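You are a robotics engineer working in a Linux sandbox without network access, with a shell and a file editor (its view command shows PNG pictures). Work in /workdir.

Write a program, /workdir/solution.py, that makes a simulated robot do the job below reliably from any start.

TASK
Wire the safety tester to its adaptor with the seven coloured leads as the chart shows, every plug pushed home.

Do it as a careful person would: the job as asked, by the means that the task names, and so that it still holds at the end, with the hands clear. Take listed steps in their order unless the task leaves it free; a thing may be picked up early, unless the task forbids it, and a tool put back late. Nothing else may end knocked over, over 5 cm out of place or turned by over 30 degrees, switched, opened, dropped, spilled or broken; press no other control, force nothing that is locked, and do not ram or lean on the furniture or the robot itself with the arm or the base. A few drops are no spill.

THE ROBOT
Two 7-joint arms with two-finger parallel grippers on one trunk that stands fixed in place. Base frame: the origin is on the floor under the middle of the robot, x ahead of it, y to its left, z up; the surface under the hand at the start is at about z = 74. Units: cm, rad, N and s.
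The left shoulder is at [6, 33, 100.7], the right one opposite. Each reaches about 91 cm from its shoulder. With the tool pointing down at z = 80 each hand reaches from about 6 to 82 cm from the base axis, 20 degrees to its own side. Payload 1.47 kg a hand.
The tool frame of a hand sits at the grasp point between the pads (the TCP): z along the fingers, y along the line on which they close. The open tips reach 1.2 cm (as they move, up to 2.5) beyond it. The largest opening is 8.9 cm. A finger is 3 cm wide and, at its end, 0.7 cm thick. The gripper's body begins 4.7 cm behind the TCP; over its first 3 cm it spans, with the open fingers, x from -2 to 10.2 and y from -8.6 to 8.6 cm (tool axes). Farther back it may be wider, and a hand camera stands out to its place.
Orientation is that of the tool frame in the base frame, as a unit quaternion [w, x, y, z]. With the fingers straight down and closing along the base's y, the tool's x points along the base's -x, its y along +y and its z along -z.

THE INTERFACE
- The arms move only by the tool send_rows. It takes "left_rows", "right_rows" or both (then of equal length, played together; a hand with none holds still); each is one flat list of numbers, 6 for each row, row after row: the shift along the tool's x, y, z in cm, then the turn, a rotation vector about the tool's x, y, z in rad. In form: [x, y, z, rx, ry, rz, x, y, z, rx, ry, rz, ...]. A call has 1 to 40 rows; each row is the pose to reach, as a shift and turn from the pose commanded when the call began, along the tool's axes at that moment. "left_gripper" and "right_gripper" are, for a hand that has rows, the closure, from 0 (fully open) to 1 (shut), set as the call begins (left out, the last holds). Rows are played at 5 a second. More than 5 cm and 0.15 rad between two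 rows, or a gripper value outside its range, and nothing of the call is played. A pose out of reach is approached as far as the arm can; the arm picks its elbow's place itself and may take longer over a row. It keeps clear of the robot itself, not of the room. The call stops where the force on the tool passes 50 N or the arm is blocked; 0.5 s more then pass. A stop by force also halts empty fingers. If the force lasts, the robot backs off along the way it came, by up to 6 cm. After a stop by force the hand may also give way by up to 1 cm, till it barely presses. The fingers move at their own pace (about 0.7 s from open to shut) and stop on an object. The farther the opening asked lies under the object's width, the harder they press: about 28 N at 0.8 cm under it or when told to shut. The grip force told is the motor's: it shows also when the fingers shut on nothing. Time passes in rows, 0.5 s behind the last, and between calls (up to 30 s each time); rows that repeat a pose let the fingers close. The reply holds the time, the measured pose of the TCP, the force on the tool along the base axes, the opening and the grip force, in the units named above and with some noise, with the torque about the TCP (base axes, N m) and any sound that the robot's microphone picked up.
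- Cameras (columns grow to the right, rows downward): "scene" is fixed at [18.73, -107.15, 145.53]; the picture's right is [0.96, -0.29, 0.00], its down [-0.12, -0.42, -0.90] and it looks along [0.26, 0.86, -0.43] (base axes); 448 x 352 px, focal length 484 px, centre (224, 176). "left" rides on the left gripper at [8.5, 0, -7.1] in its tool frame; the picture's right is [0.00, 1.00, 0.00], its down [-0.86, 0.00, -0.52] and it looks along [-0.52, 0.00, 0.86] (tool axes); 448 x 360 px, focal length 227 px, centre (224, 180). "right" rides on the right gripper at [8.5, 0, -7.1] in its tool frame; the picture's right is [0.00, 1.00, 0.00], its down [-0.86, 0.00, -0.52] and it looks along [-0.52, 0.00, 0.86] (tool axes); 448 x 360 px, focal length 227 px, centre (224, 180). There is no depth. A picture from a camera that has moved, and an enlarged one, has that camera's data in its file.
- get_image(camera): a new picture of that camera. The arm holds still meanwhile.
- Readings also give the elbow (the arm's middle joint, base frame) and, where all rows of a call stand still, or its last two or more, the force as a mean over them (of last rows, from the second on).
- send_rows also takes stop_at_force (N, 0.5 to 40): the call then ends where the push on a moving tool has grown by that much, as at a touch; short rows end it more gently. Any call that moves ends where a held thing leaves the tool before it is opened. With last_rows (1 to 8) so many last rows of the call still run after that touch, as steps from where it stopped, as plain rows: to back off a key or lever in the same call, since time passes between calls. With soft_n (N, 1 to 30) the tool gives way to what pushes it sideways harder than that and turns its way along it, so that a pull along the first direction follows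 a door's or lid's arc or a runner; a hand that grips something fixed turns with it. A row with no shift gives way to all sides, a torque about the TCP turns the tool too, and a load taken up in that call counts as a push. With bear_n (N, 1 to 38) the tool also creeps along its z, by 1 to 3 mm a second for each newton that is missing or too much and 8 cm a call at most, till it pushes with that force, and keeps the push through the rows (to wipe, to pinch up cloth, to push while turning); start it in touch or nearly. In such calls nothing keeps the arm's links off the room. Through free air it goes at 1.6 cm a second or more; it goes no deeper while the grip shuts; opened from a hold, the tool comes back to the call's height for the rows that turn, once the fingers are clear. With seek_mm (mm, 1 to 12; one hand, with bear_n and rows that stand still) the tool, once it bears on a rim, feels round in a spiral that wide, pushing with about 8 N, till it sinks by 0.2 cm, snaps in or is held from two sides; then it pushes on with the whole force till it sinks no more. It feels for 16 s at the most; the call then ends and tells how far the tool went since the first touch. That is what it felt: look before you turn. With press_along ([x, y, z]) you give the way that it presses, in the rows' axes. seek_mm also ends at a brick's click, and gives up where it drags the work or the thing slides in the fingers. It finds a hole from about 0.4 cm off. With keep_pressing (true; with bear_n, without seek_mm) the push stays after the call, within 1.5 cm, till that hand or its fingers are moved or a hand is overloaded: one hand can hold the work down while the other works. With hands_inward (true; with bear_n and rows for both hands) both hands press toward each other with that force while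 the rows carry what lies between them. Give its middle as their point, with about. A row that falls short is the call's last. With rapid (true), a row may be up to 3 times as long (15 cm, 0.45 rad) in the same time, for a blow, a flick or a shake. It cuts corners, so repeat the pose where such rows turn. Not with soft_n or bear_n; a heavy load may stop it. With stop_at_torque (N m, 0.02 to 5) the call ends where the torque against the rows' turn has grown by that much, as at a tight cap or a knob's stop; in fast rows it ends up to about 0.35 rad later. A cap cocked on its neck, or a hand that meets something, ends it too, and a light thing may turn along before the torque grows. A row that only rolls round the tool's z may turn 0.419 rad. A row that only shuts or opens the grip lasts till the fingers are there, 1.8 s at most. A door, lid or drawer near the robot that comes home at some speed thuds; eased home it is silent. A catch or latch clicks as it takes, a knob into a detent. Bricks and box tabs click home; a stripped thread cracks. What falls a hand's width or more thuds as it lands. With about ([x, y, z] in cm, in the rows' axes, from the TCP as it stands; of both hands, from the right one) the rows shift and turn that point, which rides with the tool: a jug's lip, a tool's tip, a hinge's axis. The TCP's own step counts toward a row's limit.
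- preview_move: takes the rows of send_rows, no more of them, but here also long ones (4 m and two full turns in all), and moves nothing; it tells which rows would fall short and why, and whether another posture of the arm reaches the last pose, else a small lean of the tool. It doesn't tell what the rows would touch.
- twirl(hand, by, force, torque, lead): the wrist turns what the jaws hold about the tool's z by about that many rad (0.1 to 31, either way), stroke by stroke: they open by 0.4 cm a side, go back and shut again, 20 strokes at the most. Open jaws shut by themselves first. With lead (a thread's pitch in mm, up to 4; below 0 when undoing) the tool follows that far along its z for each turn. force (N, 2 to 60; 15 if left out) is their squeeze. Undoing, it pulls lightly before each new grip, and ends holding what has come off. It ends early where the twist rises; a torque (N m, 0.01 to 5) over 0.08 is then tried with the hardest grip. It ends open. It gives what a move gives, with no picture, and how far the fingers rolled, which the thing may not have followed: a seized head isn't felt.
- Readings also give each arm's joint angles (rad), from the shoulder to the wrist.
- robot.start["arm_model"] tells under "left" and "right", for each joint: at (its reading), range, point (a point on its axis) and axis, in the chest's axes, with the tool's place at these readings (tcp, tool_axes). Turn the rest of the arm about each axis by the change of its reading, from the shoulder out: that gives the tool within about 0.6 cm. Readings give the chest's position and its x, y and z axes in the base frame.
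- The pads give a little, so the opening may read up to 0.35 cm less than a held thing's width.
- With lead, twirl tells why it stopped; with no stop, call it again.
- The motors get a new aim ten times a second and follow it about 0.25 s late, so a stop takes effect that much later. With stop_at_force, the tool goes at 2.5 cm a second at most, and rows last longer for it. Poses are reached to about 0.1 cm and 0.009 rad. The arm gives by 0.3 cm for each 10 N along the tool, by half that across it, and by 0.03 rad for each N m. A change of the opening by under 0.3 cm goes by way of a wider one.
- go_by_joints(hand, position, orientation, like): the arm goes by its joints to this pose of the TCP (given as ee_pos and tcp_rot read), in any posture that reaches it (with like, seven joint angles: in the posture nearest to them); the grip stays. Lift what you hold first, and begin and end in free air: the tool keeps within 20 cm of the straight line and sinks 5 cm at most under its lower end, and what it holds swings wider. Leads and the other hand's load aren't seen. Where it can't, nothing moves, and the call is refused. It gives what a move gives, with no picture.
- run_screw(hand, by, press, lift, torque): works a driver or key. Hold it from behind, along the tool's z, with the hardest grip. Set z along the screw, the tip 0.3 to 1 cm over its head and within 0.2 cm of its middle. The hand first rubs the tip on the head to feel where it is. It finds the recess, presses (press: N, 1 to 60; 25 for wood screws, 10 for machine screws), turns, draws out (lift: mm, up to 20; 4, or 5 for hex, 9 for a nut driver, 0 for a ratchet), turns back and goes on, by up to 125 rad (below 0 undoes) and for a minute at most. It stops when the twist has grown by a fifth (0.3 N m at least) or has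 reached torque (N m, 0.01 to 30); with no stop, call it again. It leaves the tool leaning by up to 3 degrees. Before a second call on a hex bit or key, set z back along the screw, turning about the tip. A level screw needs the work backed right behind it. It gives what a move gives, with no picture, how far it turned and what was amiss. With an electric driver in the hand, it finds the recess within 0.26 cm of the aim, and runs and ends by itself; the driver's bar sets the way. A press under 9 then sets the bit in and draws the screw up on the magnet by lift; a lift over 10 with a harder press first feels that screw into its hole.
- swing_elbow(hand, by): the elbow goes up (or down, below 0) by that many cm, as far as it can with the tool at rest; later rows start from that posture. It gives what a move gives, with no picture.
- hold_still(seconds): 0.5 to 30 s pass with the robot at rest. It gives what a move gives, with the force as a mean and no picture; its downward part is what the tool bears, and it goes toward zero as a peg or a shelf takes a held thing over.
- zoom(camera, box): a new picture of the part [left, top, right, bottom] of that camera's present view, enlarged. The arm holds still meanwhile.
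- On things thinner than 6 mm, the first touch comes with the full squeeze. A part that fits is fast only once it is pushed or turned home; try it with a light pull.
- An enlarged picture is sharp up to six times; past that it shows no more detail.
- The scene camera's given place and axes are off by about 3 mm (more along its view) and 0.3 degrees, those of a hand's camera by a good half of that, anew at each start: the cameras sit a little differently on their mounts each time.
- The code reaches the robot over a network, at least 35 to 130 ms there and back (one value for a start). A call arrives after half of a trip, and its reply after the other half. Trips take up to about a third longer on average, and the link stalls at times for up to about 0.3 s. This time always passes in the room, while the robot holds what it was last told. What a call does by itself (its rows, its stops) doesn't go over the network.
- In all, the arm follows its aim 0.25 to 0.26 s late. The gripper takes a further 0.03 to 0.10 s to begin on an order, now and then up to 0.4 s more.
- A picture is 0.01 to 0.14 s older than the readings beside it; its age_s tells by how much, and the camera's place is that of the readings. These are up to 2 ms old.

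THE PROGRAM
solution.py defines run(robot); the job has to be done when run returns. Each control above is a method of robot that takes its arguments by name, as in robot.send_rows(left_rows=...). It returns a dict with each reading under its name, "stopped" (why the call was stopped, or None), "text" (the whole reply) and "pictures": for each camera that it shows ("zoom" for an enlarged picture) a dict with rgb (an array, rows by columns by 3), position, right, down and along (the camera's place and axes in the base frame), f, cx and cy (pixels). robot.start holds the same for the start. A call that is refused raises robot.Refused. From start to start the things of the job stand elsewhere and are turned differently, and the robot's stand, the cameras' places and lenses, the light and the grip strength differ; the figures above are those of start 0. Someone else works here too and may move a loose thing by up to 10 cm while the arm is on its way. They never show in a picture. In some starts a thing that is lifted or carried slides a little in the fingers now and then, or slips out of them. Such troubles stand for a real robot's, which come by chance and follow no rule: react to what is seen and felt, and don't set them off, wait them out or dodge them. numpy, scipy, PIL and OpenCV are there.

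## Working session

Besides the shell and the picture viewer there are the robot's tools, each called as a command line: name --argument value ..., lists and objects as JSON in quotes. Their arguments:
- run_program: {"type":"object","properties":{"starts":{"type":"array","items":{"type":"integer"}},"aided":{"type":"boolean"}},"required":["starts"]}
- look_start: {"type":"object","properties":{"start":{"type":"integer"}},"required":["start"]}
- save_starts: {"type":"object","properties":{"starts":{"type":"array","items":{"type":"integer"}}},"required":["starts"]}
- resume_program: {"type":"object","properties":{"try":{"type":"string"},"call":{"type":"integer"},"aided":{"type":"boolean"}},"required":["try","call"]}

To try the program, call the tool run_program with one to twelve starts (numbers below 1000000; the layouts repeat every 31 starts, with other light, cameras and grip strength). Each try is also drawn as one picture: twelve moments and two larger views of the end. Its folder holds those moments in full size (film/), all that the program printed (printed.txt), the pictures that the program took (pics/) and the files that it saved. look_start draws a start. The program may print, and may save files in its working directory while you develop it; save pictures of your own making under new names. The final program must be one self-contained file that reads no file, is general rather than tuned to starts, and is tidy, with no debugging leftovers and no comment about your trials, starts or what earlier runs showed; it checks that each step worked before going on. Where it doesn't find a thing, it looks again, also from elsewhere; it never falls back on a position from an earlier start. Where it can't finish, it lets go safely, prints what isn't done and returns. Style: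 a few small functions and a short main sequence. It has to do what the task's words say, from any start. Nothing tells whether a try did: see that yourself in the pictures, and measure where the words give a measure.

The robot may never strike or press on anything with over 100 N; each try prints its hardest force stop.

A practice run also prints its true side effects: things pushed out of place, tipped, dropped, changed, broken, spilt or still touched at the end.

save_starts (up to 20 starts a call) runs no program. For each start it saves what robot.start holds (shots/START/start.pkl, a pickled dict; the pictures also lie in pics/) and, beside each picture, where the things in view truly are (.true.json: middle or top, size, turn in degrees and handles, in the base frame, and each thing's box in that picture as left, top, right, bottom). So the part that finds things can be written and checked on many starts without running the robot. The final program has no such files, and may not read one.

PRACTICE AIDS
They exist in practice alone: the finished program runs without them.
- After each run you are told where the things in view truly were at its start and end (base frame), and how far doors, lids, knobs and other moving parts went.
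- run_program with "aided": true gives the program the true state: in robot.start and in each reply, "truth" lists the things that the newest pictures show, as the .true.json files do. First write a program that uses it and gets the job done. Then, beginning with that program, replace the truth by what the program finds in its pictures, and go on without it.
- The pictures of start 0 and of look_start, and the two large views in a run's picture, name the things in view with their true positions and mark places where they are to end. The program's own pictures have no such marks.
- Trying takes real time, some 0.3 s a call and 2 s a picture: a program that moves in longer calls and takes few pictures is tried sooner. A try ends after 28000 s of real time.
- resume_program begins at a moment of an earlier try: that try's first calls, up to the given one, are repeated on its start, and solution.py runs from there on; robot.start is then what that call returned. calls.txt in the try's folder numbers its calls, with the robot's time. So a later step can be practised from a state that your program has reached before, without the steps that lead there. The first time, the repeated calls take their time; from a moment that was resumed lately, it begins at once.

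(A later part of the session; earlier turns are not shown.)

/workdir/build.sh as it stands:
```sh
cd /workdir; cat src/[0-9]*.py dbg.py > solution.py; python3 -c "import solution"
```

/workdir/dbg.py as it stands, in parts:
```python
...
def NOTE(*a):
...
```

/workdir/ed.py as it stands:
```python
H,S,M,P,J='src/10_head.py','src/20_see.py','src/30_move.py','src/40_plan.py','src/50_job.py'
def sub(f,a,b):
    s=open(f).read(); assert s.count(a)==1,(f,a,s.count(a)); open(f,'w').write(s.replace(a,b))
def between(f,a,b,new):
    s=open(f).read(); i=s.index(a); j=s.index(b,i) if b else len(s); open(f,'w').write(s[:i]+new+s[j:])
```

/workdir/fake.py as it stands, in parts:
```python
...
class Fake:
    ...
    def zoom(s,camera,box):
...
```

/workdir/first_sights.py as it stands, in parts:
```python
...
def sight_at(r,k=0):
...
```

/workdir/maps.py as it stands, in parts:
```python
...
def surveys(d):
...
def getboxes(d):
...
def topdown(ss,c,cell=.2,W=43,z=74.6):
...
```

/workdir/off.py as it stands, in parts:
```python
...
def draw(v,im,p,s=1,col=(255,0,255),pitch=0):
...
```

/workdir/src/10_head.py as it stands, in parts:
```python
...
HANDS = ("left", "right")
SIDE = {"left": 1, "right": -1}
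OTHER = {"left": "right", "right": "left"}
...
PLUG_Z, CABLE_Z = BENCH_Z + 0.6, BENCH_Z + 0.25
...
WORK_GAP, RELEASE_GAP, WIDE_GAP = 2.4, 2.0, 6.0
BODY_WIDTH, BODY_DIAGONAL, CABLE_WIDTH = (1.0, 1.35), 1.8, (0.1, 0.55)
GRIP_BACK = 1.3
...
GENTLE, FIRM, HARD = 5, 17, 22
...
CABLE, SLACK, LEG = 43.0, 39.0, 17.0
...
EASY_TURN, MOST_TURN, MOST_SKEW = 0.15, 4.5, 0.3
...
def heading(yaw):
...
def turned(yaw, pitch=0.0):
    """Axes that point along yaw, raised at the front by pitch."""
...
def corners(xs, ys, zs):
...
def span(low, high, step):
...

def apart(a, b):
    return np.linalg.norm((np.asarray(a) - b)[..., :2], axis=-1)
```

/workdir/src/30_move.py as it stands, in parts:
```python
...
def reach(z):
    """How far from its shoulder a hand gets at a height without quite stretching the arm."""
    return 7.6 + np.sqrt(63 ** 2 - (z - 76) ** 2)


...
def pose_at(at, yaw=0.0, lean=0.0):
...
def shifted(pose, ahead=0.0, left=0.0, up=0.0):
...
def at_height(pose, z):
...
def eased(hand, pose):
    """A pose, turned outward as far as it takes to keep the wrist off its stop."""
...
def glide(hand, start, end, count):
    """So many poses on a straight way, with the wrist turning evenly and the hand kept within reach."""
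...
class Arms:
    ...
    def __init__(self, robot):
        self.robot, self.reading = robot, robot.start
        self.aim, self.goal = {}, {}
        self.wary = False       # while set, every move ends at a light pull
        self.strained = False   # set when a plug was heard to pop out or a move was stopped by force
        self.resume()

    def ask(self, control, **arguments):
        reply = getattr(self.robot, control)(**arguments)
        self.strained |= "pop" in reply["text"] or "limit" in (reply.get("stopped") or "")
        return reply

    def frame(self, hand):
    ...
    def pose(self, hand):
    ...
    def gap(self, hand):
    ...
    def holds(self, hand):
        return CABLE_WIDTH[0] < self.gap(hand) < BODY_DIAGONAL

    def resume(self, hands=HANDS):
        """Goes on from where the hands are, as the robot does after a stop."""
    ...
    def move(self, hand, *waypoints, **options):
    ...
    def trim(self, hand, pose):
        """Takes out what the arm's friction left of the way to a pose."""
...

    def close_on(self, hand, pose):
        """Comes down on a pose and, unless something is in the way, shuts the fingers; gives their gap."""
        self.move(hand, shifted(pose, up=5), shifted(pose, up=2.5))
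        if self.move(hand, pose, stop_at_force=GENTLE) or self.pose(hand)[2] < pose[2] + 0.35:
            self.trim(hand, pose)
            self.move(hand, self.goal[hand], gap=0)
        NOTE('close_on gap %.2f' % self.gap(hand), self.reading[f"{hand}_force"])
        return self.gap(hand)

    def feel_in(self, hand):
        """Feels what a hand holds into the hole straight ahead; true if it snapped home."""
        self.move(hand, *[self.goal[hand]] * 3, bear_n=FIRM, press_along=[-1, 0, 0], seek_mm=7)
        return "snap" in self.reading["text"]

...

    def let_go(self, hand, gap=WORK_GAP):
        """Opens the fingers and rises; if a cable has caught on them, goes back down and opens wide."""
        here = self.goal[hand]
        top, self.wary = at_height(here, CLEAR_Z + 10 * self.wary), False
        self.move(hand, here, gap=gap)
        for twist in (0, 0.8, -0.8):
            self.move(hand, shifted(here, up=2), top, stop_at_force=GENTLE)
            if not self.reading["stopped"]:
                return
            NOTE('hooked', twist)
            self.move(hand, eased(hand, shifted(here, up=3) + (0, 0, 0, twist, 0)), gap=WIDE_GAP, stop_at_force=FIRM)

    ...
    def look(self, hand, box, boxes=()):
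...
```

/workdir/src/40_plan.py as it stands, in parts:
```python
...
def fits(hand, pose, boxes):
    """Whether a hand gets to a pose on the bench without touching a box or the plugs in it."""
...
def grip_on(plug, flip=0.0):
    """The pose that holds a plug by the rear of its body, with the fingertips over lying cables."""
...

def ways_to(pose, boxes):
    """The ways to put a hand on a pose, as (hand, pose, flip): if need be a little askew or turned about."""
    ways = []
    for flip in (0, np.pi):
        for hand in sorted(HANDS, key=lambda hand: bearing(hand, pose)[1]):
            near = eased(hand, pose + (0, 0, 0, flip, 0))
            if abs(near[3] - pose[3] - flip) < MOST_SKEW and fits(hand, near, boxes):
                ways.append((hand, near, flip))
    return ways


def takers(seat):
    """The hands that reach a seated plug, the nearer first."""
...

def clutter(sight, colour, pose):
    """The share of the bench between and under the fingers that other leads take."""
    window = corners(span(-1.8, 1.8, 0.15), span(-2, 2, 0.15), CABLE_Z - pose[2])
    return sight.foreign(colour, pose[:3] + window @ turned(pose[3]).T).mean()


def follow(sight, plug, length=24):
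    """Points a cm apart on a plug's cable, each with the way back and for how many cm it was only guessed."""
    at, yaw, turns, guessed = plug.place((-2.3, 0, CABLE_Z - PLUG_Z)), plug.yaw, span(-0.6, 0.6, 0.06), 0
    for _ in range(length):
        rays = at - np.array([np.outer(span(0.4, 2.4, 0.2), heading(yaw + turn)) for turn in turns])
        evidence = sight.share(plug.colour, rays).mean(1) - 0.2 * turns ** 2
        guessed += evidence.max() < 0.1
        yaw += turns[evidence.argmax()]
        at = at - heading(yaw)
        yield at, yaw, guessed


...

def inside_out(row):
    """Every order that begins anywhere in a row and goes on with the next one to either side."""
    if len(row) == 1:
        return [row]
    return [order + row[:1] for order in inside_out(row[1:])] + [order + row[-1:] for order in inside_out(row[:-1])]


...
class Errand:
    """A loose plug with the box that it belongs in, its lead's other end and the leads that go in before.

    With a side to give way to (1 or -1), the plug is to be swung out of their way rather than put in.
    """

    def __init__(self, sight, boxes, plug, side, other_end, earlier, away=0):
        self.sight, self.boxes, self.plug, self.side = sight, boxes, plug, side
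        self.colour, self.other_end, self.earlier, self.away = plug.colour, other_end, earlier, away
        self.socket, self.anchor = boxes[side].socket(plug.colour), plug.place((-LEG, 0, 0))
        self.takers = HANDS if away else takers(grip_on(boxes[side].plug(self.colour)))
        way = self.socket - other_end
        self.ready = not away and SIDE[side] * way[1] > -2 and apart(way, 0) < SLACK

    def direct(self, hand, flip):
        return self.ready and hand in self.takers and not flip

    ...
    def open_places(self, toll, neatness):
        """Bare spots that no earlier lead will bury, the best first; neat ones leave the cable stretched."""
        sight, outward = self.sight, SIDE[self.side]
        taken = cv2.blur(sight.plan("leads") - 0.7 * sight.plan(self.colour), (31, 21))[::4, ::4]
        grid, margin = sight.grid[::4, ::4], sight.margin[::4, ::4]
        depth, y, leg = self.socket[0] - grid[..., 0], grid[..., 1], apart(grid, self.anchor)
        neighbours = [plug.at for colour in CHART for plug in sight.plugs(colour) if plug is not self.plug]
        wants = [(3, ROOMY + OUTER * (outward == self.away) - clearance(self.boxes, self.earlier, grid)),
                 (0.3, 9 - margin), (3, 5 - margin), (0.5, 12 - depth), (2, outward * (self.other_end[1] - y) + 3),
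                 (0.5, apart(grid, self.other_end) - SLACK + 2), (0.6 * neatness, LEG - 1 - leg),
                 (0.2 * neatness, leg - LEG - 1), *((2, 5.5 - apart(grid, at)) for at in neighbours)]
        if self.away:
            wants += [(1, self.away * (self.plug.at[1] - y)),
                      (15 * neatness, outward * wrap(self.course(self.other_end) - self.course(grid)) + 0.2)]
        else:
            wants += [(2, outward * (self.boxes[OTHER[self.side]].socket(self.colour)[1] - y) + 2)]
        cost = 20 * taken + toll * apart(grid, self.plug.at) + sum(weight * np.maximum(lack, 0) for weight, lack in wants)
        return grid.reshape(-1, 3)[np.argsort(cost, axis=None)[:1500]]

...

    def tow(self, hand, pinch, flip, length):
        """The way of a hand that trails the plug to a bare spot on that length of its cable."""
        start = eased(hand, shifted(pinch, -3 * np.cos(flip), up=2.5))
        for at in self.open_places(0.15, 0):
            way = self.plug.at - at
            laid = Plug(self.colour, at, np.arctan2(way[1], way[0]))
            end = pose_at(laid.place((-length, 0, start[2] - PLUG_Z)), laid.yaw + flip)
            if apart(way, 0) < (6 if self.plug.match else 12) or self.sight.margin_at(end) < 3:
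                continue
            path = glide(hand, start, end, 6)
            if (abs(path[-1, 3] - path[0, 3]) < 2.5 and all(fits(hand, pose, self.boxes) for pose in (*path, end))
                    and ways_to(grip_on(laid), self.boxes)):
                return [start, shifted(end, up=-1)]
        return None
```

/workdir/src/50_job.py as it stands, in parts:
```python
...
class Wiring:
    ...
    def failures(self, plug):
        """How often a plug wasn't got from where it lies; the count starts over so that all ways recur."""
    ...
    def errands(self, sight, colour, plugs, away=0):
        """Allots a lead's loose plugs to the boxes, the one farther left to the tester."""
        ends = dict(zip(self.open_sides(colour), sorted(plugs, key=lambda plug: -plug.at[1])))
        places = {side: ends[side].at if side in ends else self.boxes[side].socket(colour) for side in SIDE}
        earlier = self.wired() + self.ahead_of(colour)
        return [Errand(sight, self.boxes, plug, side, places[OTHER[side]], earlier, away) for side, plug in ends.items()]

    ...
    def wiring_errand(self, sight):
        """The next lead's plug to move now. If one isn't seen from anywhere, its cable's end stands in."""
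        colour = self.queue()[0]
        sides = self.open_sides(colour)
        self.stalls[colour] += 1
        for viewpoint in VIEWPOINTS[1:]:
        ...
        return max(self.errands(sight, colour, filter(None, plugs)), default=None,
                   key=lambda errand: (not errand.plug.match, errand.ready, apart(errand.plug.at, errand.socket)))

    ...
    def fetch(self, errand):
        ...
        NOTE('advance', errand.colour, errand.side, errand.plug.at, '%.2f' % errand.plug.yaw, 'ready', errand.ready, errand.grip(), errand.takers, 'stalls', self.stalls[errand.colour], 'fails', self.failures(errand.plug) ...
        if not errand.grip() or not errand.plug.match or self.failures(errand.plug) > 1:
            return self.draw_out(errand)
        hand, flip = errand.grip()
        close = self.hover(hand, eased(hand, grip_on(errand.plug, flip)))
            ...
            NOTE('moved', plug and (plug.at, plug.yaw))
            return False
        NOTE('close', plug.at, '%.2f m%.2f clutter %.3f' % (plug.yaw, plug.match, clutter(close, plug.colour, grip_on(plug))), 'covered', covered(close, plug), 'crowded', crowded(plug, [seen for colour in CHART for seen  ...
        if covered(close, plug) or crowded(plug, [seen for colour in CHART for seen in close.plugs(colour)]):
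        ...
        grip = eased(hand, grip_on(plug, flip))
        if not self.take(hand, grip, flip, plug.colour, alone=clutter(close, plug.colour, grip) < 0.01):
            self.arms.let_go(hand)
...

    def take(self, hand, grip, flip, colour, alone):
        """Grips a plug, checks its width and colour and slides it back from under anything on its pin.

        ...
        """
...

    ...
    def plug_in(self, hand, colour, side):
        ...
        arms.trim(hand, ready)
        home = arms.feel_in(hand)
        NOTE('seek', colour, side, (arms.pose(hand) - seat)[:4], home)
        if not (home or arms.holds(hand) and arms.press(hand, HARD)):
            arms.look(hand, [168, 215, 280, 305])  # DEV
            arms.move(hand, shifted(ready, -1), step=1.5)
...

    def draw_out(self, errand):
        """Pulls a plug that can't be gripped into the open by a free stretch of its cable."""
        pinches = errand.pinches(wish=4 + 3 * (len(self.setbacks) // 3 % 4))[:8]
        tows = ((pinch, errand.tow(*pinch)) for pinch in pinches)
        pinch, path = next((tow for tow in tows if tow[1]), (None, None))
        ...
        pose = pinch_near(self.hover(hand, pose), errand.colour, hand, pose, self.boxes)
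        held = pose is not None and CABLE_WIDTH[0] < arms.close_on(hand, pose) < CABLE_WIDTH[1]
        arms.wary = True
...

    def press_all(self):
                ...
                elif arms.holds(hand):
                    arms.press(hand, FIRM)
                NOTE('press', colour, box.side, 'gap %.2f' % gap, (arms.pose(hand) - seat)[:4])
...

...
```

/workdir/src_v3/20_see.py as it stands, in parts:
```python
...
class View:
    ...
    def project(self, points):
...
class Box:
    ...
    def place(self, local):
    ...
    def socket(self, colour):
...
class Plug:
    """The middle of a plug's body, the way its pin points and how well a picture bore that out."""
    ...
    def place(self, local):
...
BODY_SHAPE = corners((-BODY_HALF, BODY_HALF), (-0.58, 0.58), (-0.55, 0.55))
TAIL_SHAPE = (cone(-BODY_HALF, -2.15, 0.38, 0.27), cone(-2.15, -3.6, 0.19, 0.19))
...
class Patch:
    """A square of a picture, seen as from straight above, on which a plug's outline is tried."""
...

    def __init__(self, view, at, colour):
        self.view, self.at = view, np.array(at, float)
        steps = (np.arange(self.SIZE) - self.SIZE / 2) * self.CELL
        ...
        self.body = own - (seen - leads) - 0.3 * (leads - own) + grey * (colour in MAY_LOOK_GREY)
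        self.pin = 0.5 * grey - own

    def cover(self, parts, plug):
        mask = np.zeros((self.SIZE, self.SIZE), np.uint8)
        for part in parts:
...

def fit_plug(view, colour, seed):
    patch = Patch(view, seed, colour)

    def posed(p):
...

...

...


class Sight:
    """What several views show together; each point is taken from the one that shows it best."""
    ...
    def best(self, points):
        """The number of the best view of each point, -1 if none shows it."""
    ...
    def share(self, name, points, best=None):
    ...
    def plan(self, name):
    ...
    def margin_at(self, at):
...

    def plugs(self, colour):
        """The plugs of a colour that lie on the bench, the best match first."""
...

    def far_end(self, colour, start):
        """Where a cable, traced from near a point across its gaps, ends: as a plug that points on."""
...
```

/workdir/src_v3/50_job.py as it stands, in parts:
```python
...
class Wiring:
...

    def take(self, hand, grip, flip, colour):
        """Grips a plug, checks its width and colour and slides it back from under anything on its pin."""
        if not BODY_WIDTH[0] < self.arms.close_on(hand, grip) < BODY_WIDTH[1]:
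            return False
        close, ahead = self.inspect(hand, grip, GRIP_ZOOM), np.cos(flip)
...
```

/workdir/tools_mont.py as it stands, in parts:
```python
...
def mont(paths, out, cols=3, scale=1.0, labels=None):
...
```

```bash
cd /workdir && sh build.sh; python3 - <<'E'
import glob,re,numpy as np
from PIL import Image
from tools_mont import mont
ims=[np.array(Image.open(p).convert('RGB')) for d in ('020_start14','021_start17') for p in sorted(glob.glob('runs/%s/pics/*zoom.png'%d))[-6:]]
mont(ims,'tmp/a.png',6,.62,['start','loose','level','shut','press','up']*2)
R=[]
for d in sorted(glob.glob('runs/015_*')):
    L=open(d+'/log.txt').read().split('\n')
    for i,l in enumerate(L):
        if l.startswith('   # press'):
            v=[float(x) for x in re.findall(r'-?\d+\.\d*',l)]; F=re.search(r'F\[([-\d.]+)',L[i-1]); 
            if F: R.append([v[0],v[1],v[2],v[3],-float(F[1]),'changed by' in L[i-1],'snap' in L[i-1]])
R=np.array(R); np.set_printoptions(precision=2,suppress=True); print(len(R),'gap dx dy dz F stop snap\n',np.percentile(R,(0,2,10,50,90,98,100),0),R[:,-2:].sum(0))
print(R[R[:,-1]>0]); print(np.percentile(R[R[:,-2]==0,4],(0,10,50,90,100)))
E
grep -h -B7 -m1 "# seek.*True" runs/015_start5/log.txt | cut -c1-330
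```

```text
140 gap dx dy dz F stop snap
 [[ 1.15 -0.08 -0.07 -0.19 -1.2   1.    0.  ]
 [ 1.17 -0.07 -0.06 -0.13 -0.84  1.    0.  ]
 [ 1.18 -0.03 -0.04 -0.09 -0.31  1.    0.  ]
 [ 1.2   0.05  0.01 -0.01  0.85  1.    0.  ]
 [ 1.24  0.11  0.06  0.05  2.6   1.    0.  ]
 [ 1.27  0.16  0.08  0.1   3.02  1.    0.  ]
 [ 1.3   0.23  0.09  0.13  4.6   1.    0.  ]] [140.   0.]
[]
115 t168.9 r219(0.9) complete>step>fetch>take>close_on>ask send n1  l [57.94, -3.6, 76.92] y-0.02 F[0.6, 0.7, 0.5] g1.20 j [ 0.5  1.5 -2.5] 
   # close_on gap 1.20 [0.6, 0.7, 0.5]
116 zoom {'camera': 'left', 'box': [149, 170, 299, 290]} complete>step>fetch>take>inspect>ask
   # held own 0.91
117 t170.5 r222(2.2) complete>step>fetch>take>ask send n4  l [54.74, -3.47, 79.77] y-0.02 F[0.0, 0.4, -0.4] g1.20 j [ 0.5  1.6 -2.4] 
118 t174.3 r229(6.4) te>step>fetch>plug_in>carry>approach>ask send n16  l [59.87, 15.39, 80.95] y-0.00 F[0.5, -0.7, 0.8] g1.20 j [ 0.3  1.8 -2.8] 
119 t179.1 r236(7.6) complete>step>fetch>plug_in>feel_in>ask send n3 {'bear_n': 17, 'press_along': [-1, 0, 0], 'seek_mm': 7} l [62.29, 15.35, 80.86] y0.01 F[-1.1, 0.2, -0.6] g1.20 j [ 0.2  1.6 -2.8] ['the left tool went since the first touch: [0.71, -0.04, 0.13]', 'heard: snap', 'stopped in row 3 (left hand): it sank and bears a
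   # seek brown left [ 0.14 -0.12  0.06  0.01] TrueTraceback (most recent call last):
  File "<stdin>", line 14, in <module>
    return _quantile_unchecked(
        a, q, axis, out, overwrite_input, method, keepdims, weights)
    return _ureduce(a,
                    func=_quantile_ureduce_func,
    ...<5 lines>...
                    overwrite_input=overwrite_input,
                    method=method)
    r = func(a, **kwargs)
    result = _quantile(arr,
                       quantiles=q,
    ...<2 lines>...
                       out=out,
                       weights=wgt)
    slices_having_nans = np.isnan(arr[-1, ...])
                                  ~~~^^^^^^^^^
IndexError: index -1 is out of bounds for axis 0 with size 0
```

View /workdir/tmp/a.png

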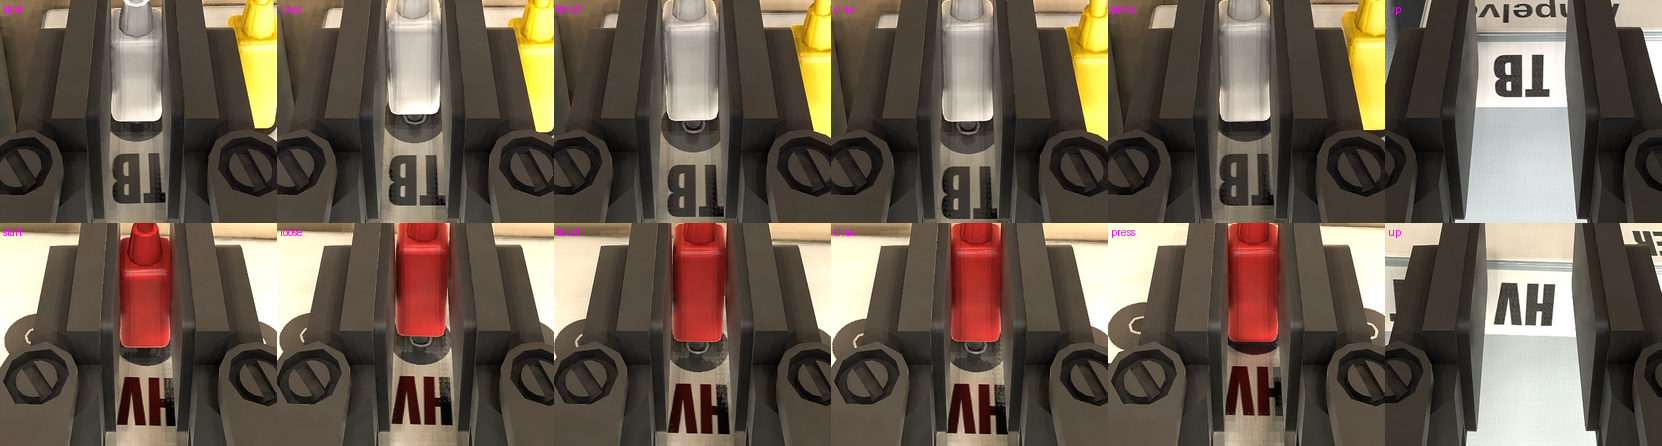

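```bash
cd /workdir && cat > mm.py <<'E'
"""python3 mm.py BATCH start:k,k ... : top-down maps from several runs"""
import sys
from maps import *
ims=[];lab=[]
for a in sys.argv[2:]:
    s,ks=a.split(':'); d='runs/%s_start%s'%(sys.argv[1],s); b=getboxes(d); c=(b['left'].middle+b['right'].middle)/2; S=surveys(d)
    for k in map(int,ks.split(',')): ims.append(topdown(S[k],c,.15 if sum(x.count(',')+1 for x in sys.argv[2:])<=18 else .2)); lab.append('%s: %d'%(s,k))
mont(ims,'tmp/a.png',3 if len(ims)<=18 else 4,1,lab)
E
python3 brief.py 015_start14 0 14 | cut -c1-120;  python3 brief.py 015_start18 22 28 | cut -c1-120; python3 mm.py 015 14:0,7,12,14,24,27 18:8,22,24,26,27,30 16:8,13,18
```

```text
0/13 gre>L (51,22 0.4) for bro l lay(47,25 0.7)
1/28 gre>R (52,17 0.2) for bro l lay(47,20 0.6) MEND
2/45 whi>L (60,19 0.0) for bro l lay(52,32 0.9)
3/60 whi>R (60,14 0.0) for bro nohand draw[8] g0.29 tow(41,18)
4/73 yel>R (60,-13 0.1) for bro r lay(55,-26 -0.7)
5/89 yel>L (59,-8 0.1) for bro r lay(54,-16 -0.5)
6/104 bro>L (54,3 -0.2) l HOME
7/122 bro>R (53,-2 -0.5) r HOME
8/140 yel>L (56,-17 -0.5) l HOME
9/158 yel>R (56,-27 -0.8) r HOME
10/176 whi>R (46,16 0.6) nr l lay(39,-6 -0.7)
11/192 whi>L (53,32 1.2) l noseek(-0.4,0.1,0.3) touch@203(press) lay(41,30 1.3)
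12/213 whi>L (42,31 1.8) l HOME
13/231 whi>R (40,-6 -1.3) r HOME
22/365 bla>R (47,2 -1.0) r HOME
23/382 yel>L (53,-24 -0.9) r lay(46,4 0.4)
24/397 yel>R (50,-30 -1.2) r CROWDED draw[8] notow e1.0
25/412 yel>R (51,-30 -1.1) r HOME
26/428 yel>L (48,4 0.9) l HOME
27/446 FAR red>L (40,-6 1.2) l draw[8] notow e0.0
```

View /workdir/tmp/a.png

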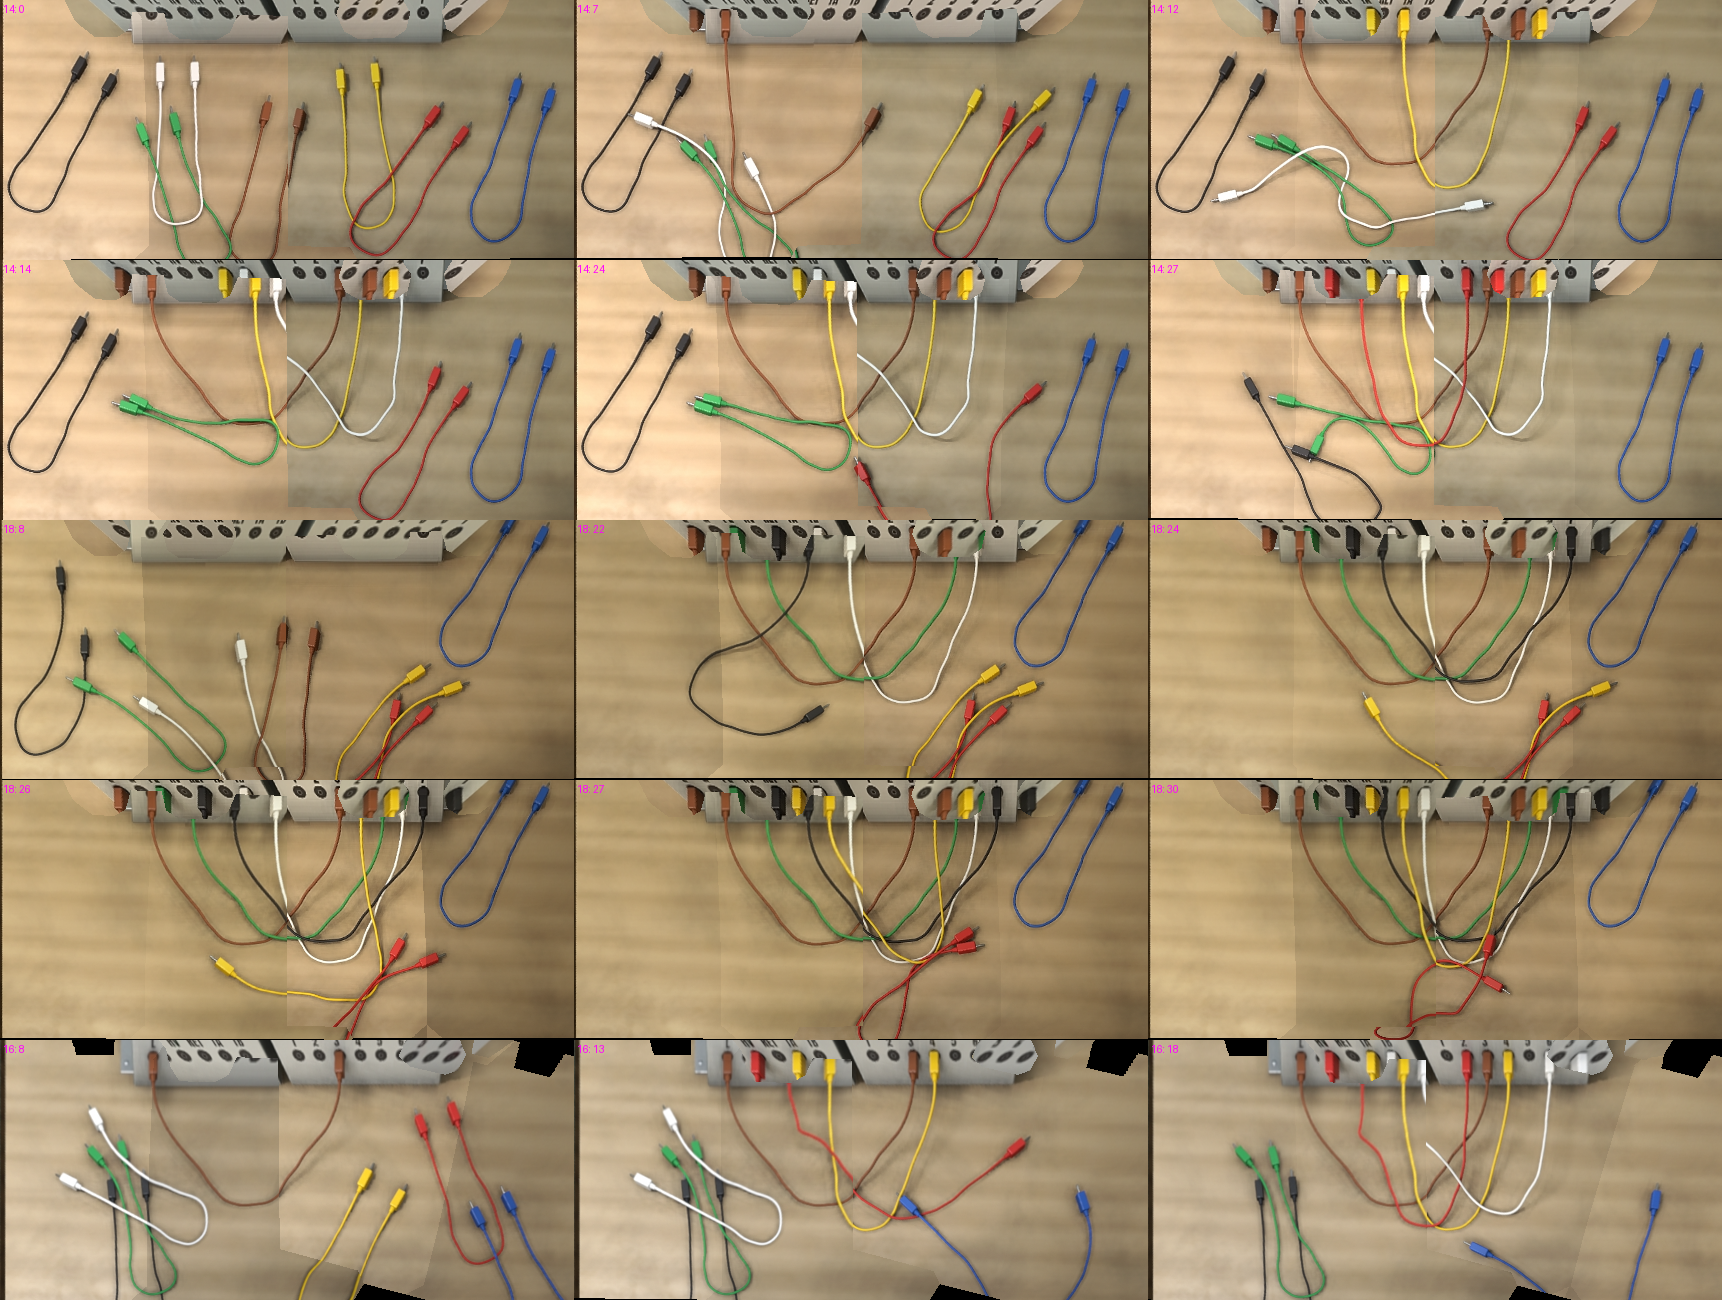

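```bash
cd /workdir && python3 - <<'E'
from ed import *
sub(H,'BODY_WIDTH, BODY_DIAGONAL, CABLE_WIDTH = (1.0, 1.35), 1.8, (0.1, 0.55)','CABLE_WIDTH, BODY_WIDTH, BODY_DIAGONAL = (0.1, 0.55), (1.0, 1.35), (1.6, 1.8)')
sub(H,'''def apart(a, b):''','''def within(value, *ranges):
    return any(low < value < high for low, high in ranges)


def apart(a, b):''')

# twin plugs
sub(S,'''    def __init__(self, view, at, colour):
        self.view''','''    def __init__(self, view, at, colour, known):
        self.view''')
sub(S,'''        self.pin = 0.5 * grey - own
''','''        self.pin = 0.5 * grey - own
        for plug in known:
            self.body[self.cover((1.1 * BODY_SHAPE, *TAIL_SHAPE), plug) > 0] = -0.3
''')
sub(S,'''def fit_plug(view, colour, seed):
    patch = Patch(view, seed, colour)
''','''def fit_plug(view, colour, seed, known=()):
    """The plug that best explains a picture around a point, besides those already known."""
    patch = Patch(view, seed, colour, known)
''')
between(S,'''    def plugs(self, colour):''','''    def far_end''','''    def fit(self, colour, seed, known=()):
        return fit_plug(self.views[max(self.best(seed[None])[0], 0)], colour, seed, known)

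    def plugs(self, colour):
        """The plugs of a colour that lie on the bench, the best match first; a single one may touch its twin."""
        if colour not in self.found:
            tint = cv2.GaussianBlur(self.plan(colour) * self.bench, (0, 0), 2.4)
            seeds = np.argwhere((tint == maximum_filter(tint, 9)) & (tint > 0.45))
            seeds = sorted(map(tuple, seeds), key=lambda seed: -tint[seed])[:6]
            found = distinct([self.fit(colour, self.grid[seed]) for seed in seeds])
            if len(found) == 1:
                beside = found[0].place([(0, 1.3, 0), (0, -1.3, 0), (2, 0, 0), (-2, 0, 0)])
                found = distinct(found + [self.fit(colour, seed, found) for seed in beside])
            self.found[colour] = found
        return self.found[colour]

''')
sub(S,'''class Sight:''','''def distinct(fits):
    """The fits that are borne out and don't overlap a better one, the best first."""
    found = []
    for plug in sorted(fits, key=lambda plug: -plug.match):
        if plug.match > 0.35 and all(apart(plug.at, other.at) > 0.9 for other in found):
            found.append(plug)
    return found


class Sight:''')

sub(M,'return CABLE_WIDTH[0] < self.gap(hand) < BODY_DIAGONAL','return CABLE_WIDTH[0] < self.gap(hand) < BODY_DIAGONAL[1]')
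sub(M,'7.6 + np.sqrt(63 ** 2 - (z - 76) ** 2)','7.6 + np.sqrt(max(63 ** 2 - (z - 76) ** 2, 0))')
sub(M,'''        self.resume()

    def ask''','''        self.snapped = False    # set when a plug was heard to snap home
        self.resume()

    def ask''')
sub(M,'''        return reply
''','''        self.snapped |= "snap" in reply["text"]
        return reply
''')
between(M,'    def close_on','        NOTE(\'close_on','''    def close_on(self, hand, pose):
        """Comes down on a pose and, unless something is in the way, shuts the fingers; gives their gap."""
        self.move(hand, shifted(pose, up=5), shifted(pose, up=2.5))
        self.trim(hand, shifted(pose, up=2.5))
        down = self.move(hand, at_height(self.goal[hand], pose[2]), stop_at_force=GENTLE)
        if down or self.pose(hand)[2] < pose[2] + 0.35:
            self.trim(hand, pose)
            self.move(hand, self.goal[hand], gap=0)
''')
between(M,'    def feel_in','    def let_go','''    def insert(self, hand, seat):
        """Feels a held plug into the socket ahead; true if it snapped home.

        A plug that jams half way in is held loosely for a moment, so that the socket sets it straight.
        """
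        self.snapped = False
        self.move(hand, *[self.goal[hand]] * 3, bear_n=FIRM, press_along=[-1, 0, 0], seek_mm=7)
        ahead, left, up = (self.pose(hand) - seat)[:3] @ turned(seat[3])
        NOTE('seek', '-', '-', (self.pose(hand) - seat), self.snapped)
        if not self.snapped and self.holds(hand):
            if -1 < ahead < 0.1 and np.hypot(left, up) < 0.55:
                self.move(hand, self.goal[hand], gap=self.gap(hand) - 0.05)
                self.move(hand, shifted(seat, ahead))
                self.move(hand, self.goal[hand], gap=0)
            self.press(hand, seat, HARD)
        return self.snapped

    def press(self, hand, seat, force):
        """Pushes a held plug straight on until it goes no farther."""
        self.move(hand, shifted(self.goal[hand], seat[0] + 1.1 - self.goal[hand][0]), step=0.15, stop_at_force=force)

''')

between(P,'def clutter','def follow','''def clutter(sight, colour, pose):
    """The share of the bench between and under the fingers that cables take, but for the one along their middle."""
    window = corners(span(-1.8, 1.8, 0.15), span(-2, 2, 0.15), CABLE_Z - pose[2])
    points = pose[:3] + window @ turned(pose[3]).T
    return (sight.share("leads", points) - sight.share(colour, points) * (np.abs(window[:, 1]) < 0.7) > 0.5).mean()


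''')
sub(P,'''def inside_out(row):''','''def leeway(plug, socket, side, points):
    """How far points lie beside the way that a plug's cable takes to its socket, toward the other box."""
    way = socket - plug.place((-LEG, 0, 0))
    slope = way[1] / max(way[0], 15)
    offset = socket[1] - points[..., 1]
    return np.minimum(SIDE[side] * (offset + slope * (points[..., 0] - socket[0])) / np.hypot(1, slope),
                      SIDE[side] * offset + 3.5)


def inside_out(row):''')
between(P,'''    def __init__(self, sight, boxes, plug, side, other_end''','    def direct','''    def __init__(self, sight, boxes, plug, side, partner, earlier, away=0):
        self.sight, self.boxes, self.plug, self.side = sight, boxes, plug, side
        self.colour, self.partner, self.earlier, self.away = plug.colour, partner, earlier, away
        self.socket, self.anchor = boxes[side].socket(plug.colour), plug.place((-LEG, 0, 0))
        self.takers = HANDS if away else takers(grip_on(boxes[side].plug(self.colour)))
        self.ready = not away and apart(partner.at, self.socket) < SLACK and leeway(plug, self.socket, side, partner.at) > 1.5

''')
sub(P,'''            wants += [(2, outward * (self.boxes[OTHER[self.side]].socket(self.colour)[1] - y) + 2)]''',
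'''            other = OTHER[self.side]
            wants += [(2, 5.5 - leeway(self.partner, self.boxes[other].socket(self.colour), other, grid))]''')
s=open(P).read().replace('self.other_end[1]','self.partner.at[1]').replace('self.other_end','self.partner.at'); open(P,'w').write(s)
sub(P,"its lead's other end and","its lead's other plug and")
between(P,'    def tow(',None,'''    def tow_places(self, short):
        """Where to trail the plug: just a little back along its cable, or out to a bare spot."""
        if short:
            turns = sorted(span(-1.2, 1.2, 0.2), key=abs)
            return [self.plug.at - far * heading(self.plug.yaw + turn) for far in (4, 6, 8) for turn in turns]
        return [at for at in self.open_places(0.15, 0) if apart(at, self.plug.at) > (6 if self.plug.match else 12)]

    def tow(self, places, hand, pinch, flip, length):
        """The way of a hand that trails the plug, on that length of its cable, to the first place that will do."""
        start = eased(hand, shifted(pinch, -2 * np.cos(flip), up=2))
        for at in places:
            way = self.plug.at - at
            laid = Plug(self.colour, at, np.arctan2(way[1], way[0]))
            end = pose_at(laid.place((-length, 0, start[2] - PLUG_Z)), laid.yaw + flip)
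            grip = grip_on(laid)
            if self.sight.margin_at(end) < 3 or not ways_to(grip, self.boxes, skew=0.05):
                continue
            path = glide(hand, start, end, 6)
            if abs(path[-1, 3] - path[0, 3]) < 2.5 and all(fits(hand, pose, self.boxes) for pose in (*path, end)):
                return [start, shifted(end, up=-0.7)]
        return None
''')
sub(P,'''            grip = grip_on(laid)
            if self.sight.margin_at(end) < 3 or not ways_to(grip, self.boxes, skew=0.05):''','''            if self.sight.margin_at(end) < 3 or not ways_to(grip_on(laid), self.boxes, skew=0.05):''')
sub(P,'def ways_to(pose, boxes):','def ways_to(pose, boxes, skew=MOST_SKEW):')
sub(P,'- flip) < MOST_SKEW and','- flip) < skew and')

sub(J,'''        places = {side: ends[side].at if side in ends else self.boxes[side].socket(colour) for side in SIDE}
''','''        pair = {side: ends.get(side) or self.boxes[side].plug(colour) for side in SIDE}
''')
sub(J,'side, places[OTHER[side]], earlier','side, pair[OTHER[side]], earlier')
sub(J,'key=lambda errand: (not errand.plug.match, errand.ready,','key=lambda errand: ((errand.plug.match > 0) == self.stalls[colour] % 2, errand.ready,')
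sub(J,'''        if not errand.grip() or not errand.plug.match or self.failures(errand.plug) > 1:
            return self.draw_out(errand)
''','''        if not errand.plug.match or self.failures(errand.plug) > 1:
            return self.draw_out(errand)
        if not errand.grip():
            return self.draw_out(errand, short=not self.failures(errand.plug))
''')
sub(J,', alone=clutter(close, plug.colour, grip) < 0.01):','):')
between(J,'    def take(','            return False\n        close, ahead','''    def take(self, hand, grip, flip, colour):
        """Grips a plug, checks its width and colour and slides it back from under anything on its pin."""
        if not within(self.arms.close_on(hand, grip), BODY_WIDTH, BODY_DIAGONAL):
''')
between(J,'        home = arms.feel_in','            arms.look(hand, [168','''        if not arms.insert(hand, seat):
''')
sub(J,'def draw_out(self, errand):','def draw_out(self, errand, short=False):')
sub(J,'''        tows = ((pinch, errand.tow(*pinch)) for pinch in pinches)''','''        places = errand.tow_places(short)
        tows = ((pinch, errand.tow(places, *pinch)) for pinch in pinches)''')
sub(J,'CABLE_WIDTH[0] < arms.close_on(hand, pose) < CABLE_WIDTH[1]','within(arms.close_on(hand, pose), CABLE_WIDTH)')
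sub(J,'arms.press(hand, FIRM)','arms.press(hand, seat, FIRM)')
E
sh build.sh && cat > t12.py <<'E'
from first_sights import *
ims=[];lab=[]
for r,k,col in [('015_start14',14,'green'),('015_start14',12,'green'),('015_start18',27,'red'),('015_start2',8,'yellow'),('015_start16',23,'green'),('015_start1',23,'green'),('015_start6',24,'blue'),('015_start8',24,'black'),('015_start2',49,'green'),('015_start18',28,'red'),('015_start16',20,'green'),('015_start8',9,'yellow')]:
    b,c,s,ss=sight_at(r,k); t=time.time(); P=s.plugs(col); dt=time.time()-t
    print(r,k,[(p.at[:2].round(1),round(p.yaw,1),round(p.match,2)) for p in P],'%.2fs'%dt)
    at=P[0].at if P else np.array([60,5,74.6]); v=s.views[max(s.best(at[None])[0],0)]; im=cv2.resize(v.rgb.astype(np.uint8),None,fx=3,fy=3)
    for p in P: draw(v,im,p,3)
    u=(v.project(at)*3).astype(int); im=np.pad(im,((200,200),(200,200),(0,0)))[u[1]+50:u[1]+350,u[0]+50:u[0]+350]; ims.append(im); lab.append('%s %d'%(r[9:],k))
mont(ims,'tmp/a.png',6,.9,lab)
E
python3 t12.py
```

```text
015_start14 14 [(array([48.9, 23.4]), np.float64(1.5), np.float32(0.66))] 0.50s
015_start14 12 [(array([49.6, 25.4]), np.float64(1.2), np.float32(0.81)), (array([49.1, 22.2]), np.float64(-1.8), np.float32(0.8))] 0.38s
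015_start18 27 [(array([ 51.2, -20.1]), np.float64(-1.2), np.float32(0.5))] 0.60s
015_start2 8 [(array([ 50.7, -26.8]), np.float64(-1.7), np.float32(0.58))] 0.78s
015_start16 23 [(array([ 40.9, -16.4]), np.float64(1.8), np.float32(0.66)), (array([ 42.4, -15.5]), np.float64(3.1), np.float32(0.63))] 0.58s
015_start1 23 [(array([ 40.9, -10.9]), np.float64(0.9), np.float32(0.95)), (array([46. ,  7.2]), np.float64(1.7), np.float32(0.84))] 0.35s
015_start6 24 [(array([ 39.5, -12.6]), np.float64(0.4), np.float32(0.81))] 0.83s
015_start8 24 [(array([39.3, -1.8]), np.float64(-0.3), np.float32(0.86))] 0.80s
015_start2 49 [] 0.56s
015_start18 28 [(array([ 51.2, -20.2]), np.float64(-1.2), np.float32(0.5))] 0.89s
015_start16 20 [(array([41.9, -5.3]), np.float64(0.3), np.float32(0.8)), (array([45.4, -5.8]), np.float64(0.0), np.float32(0.77))] 0.47s
015_start8 9 [(array([ 52.5, -17.9]), np.float64(-1.0), np.float32(0.85))] 0.68s
```

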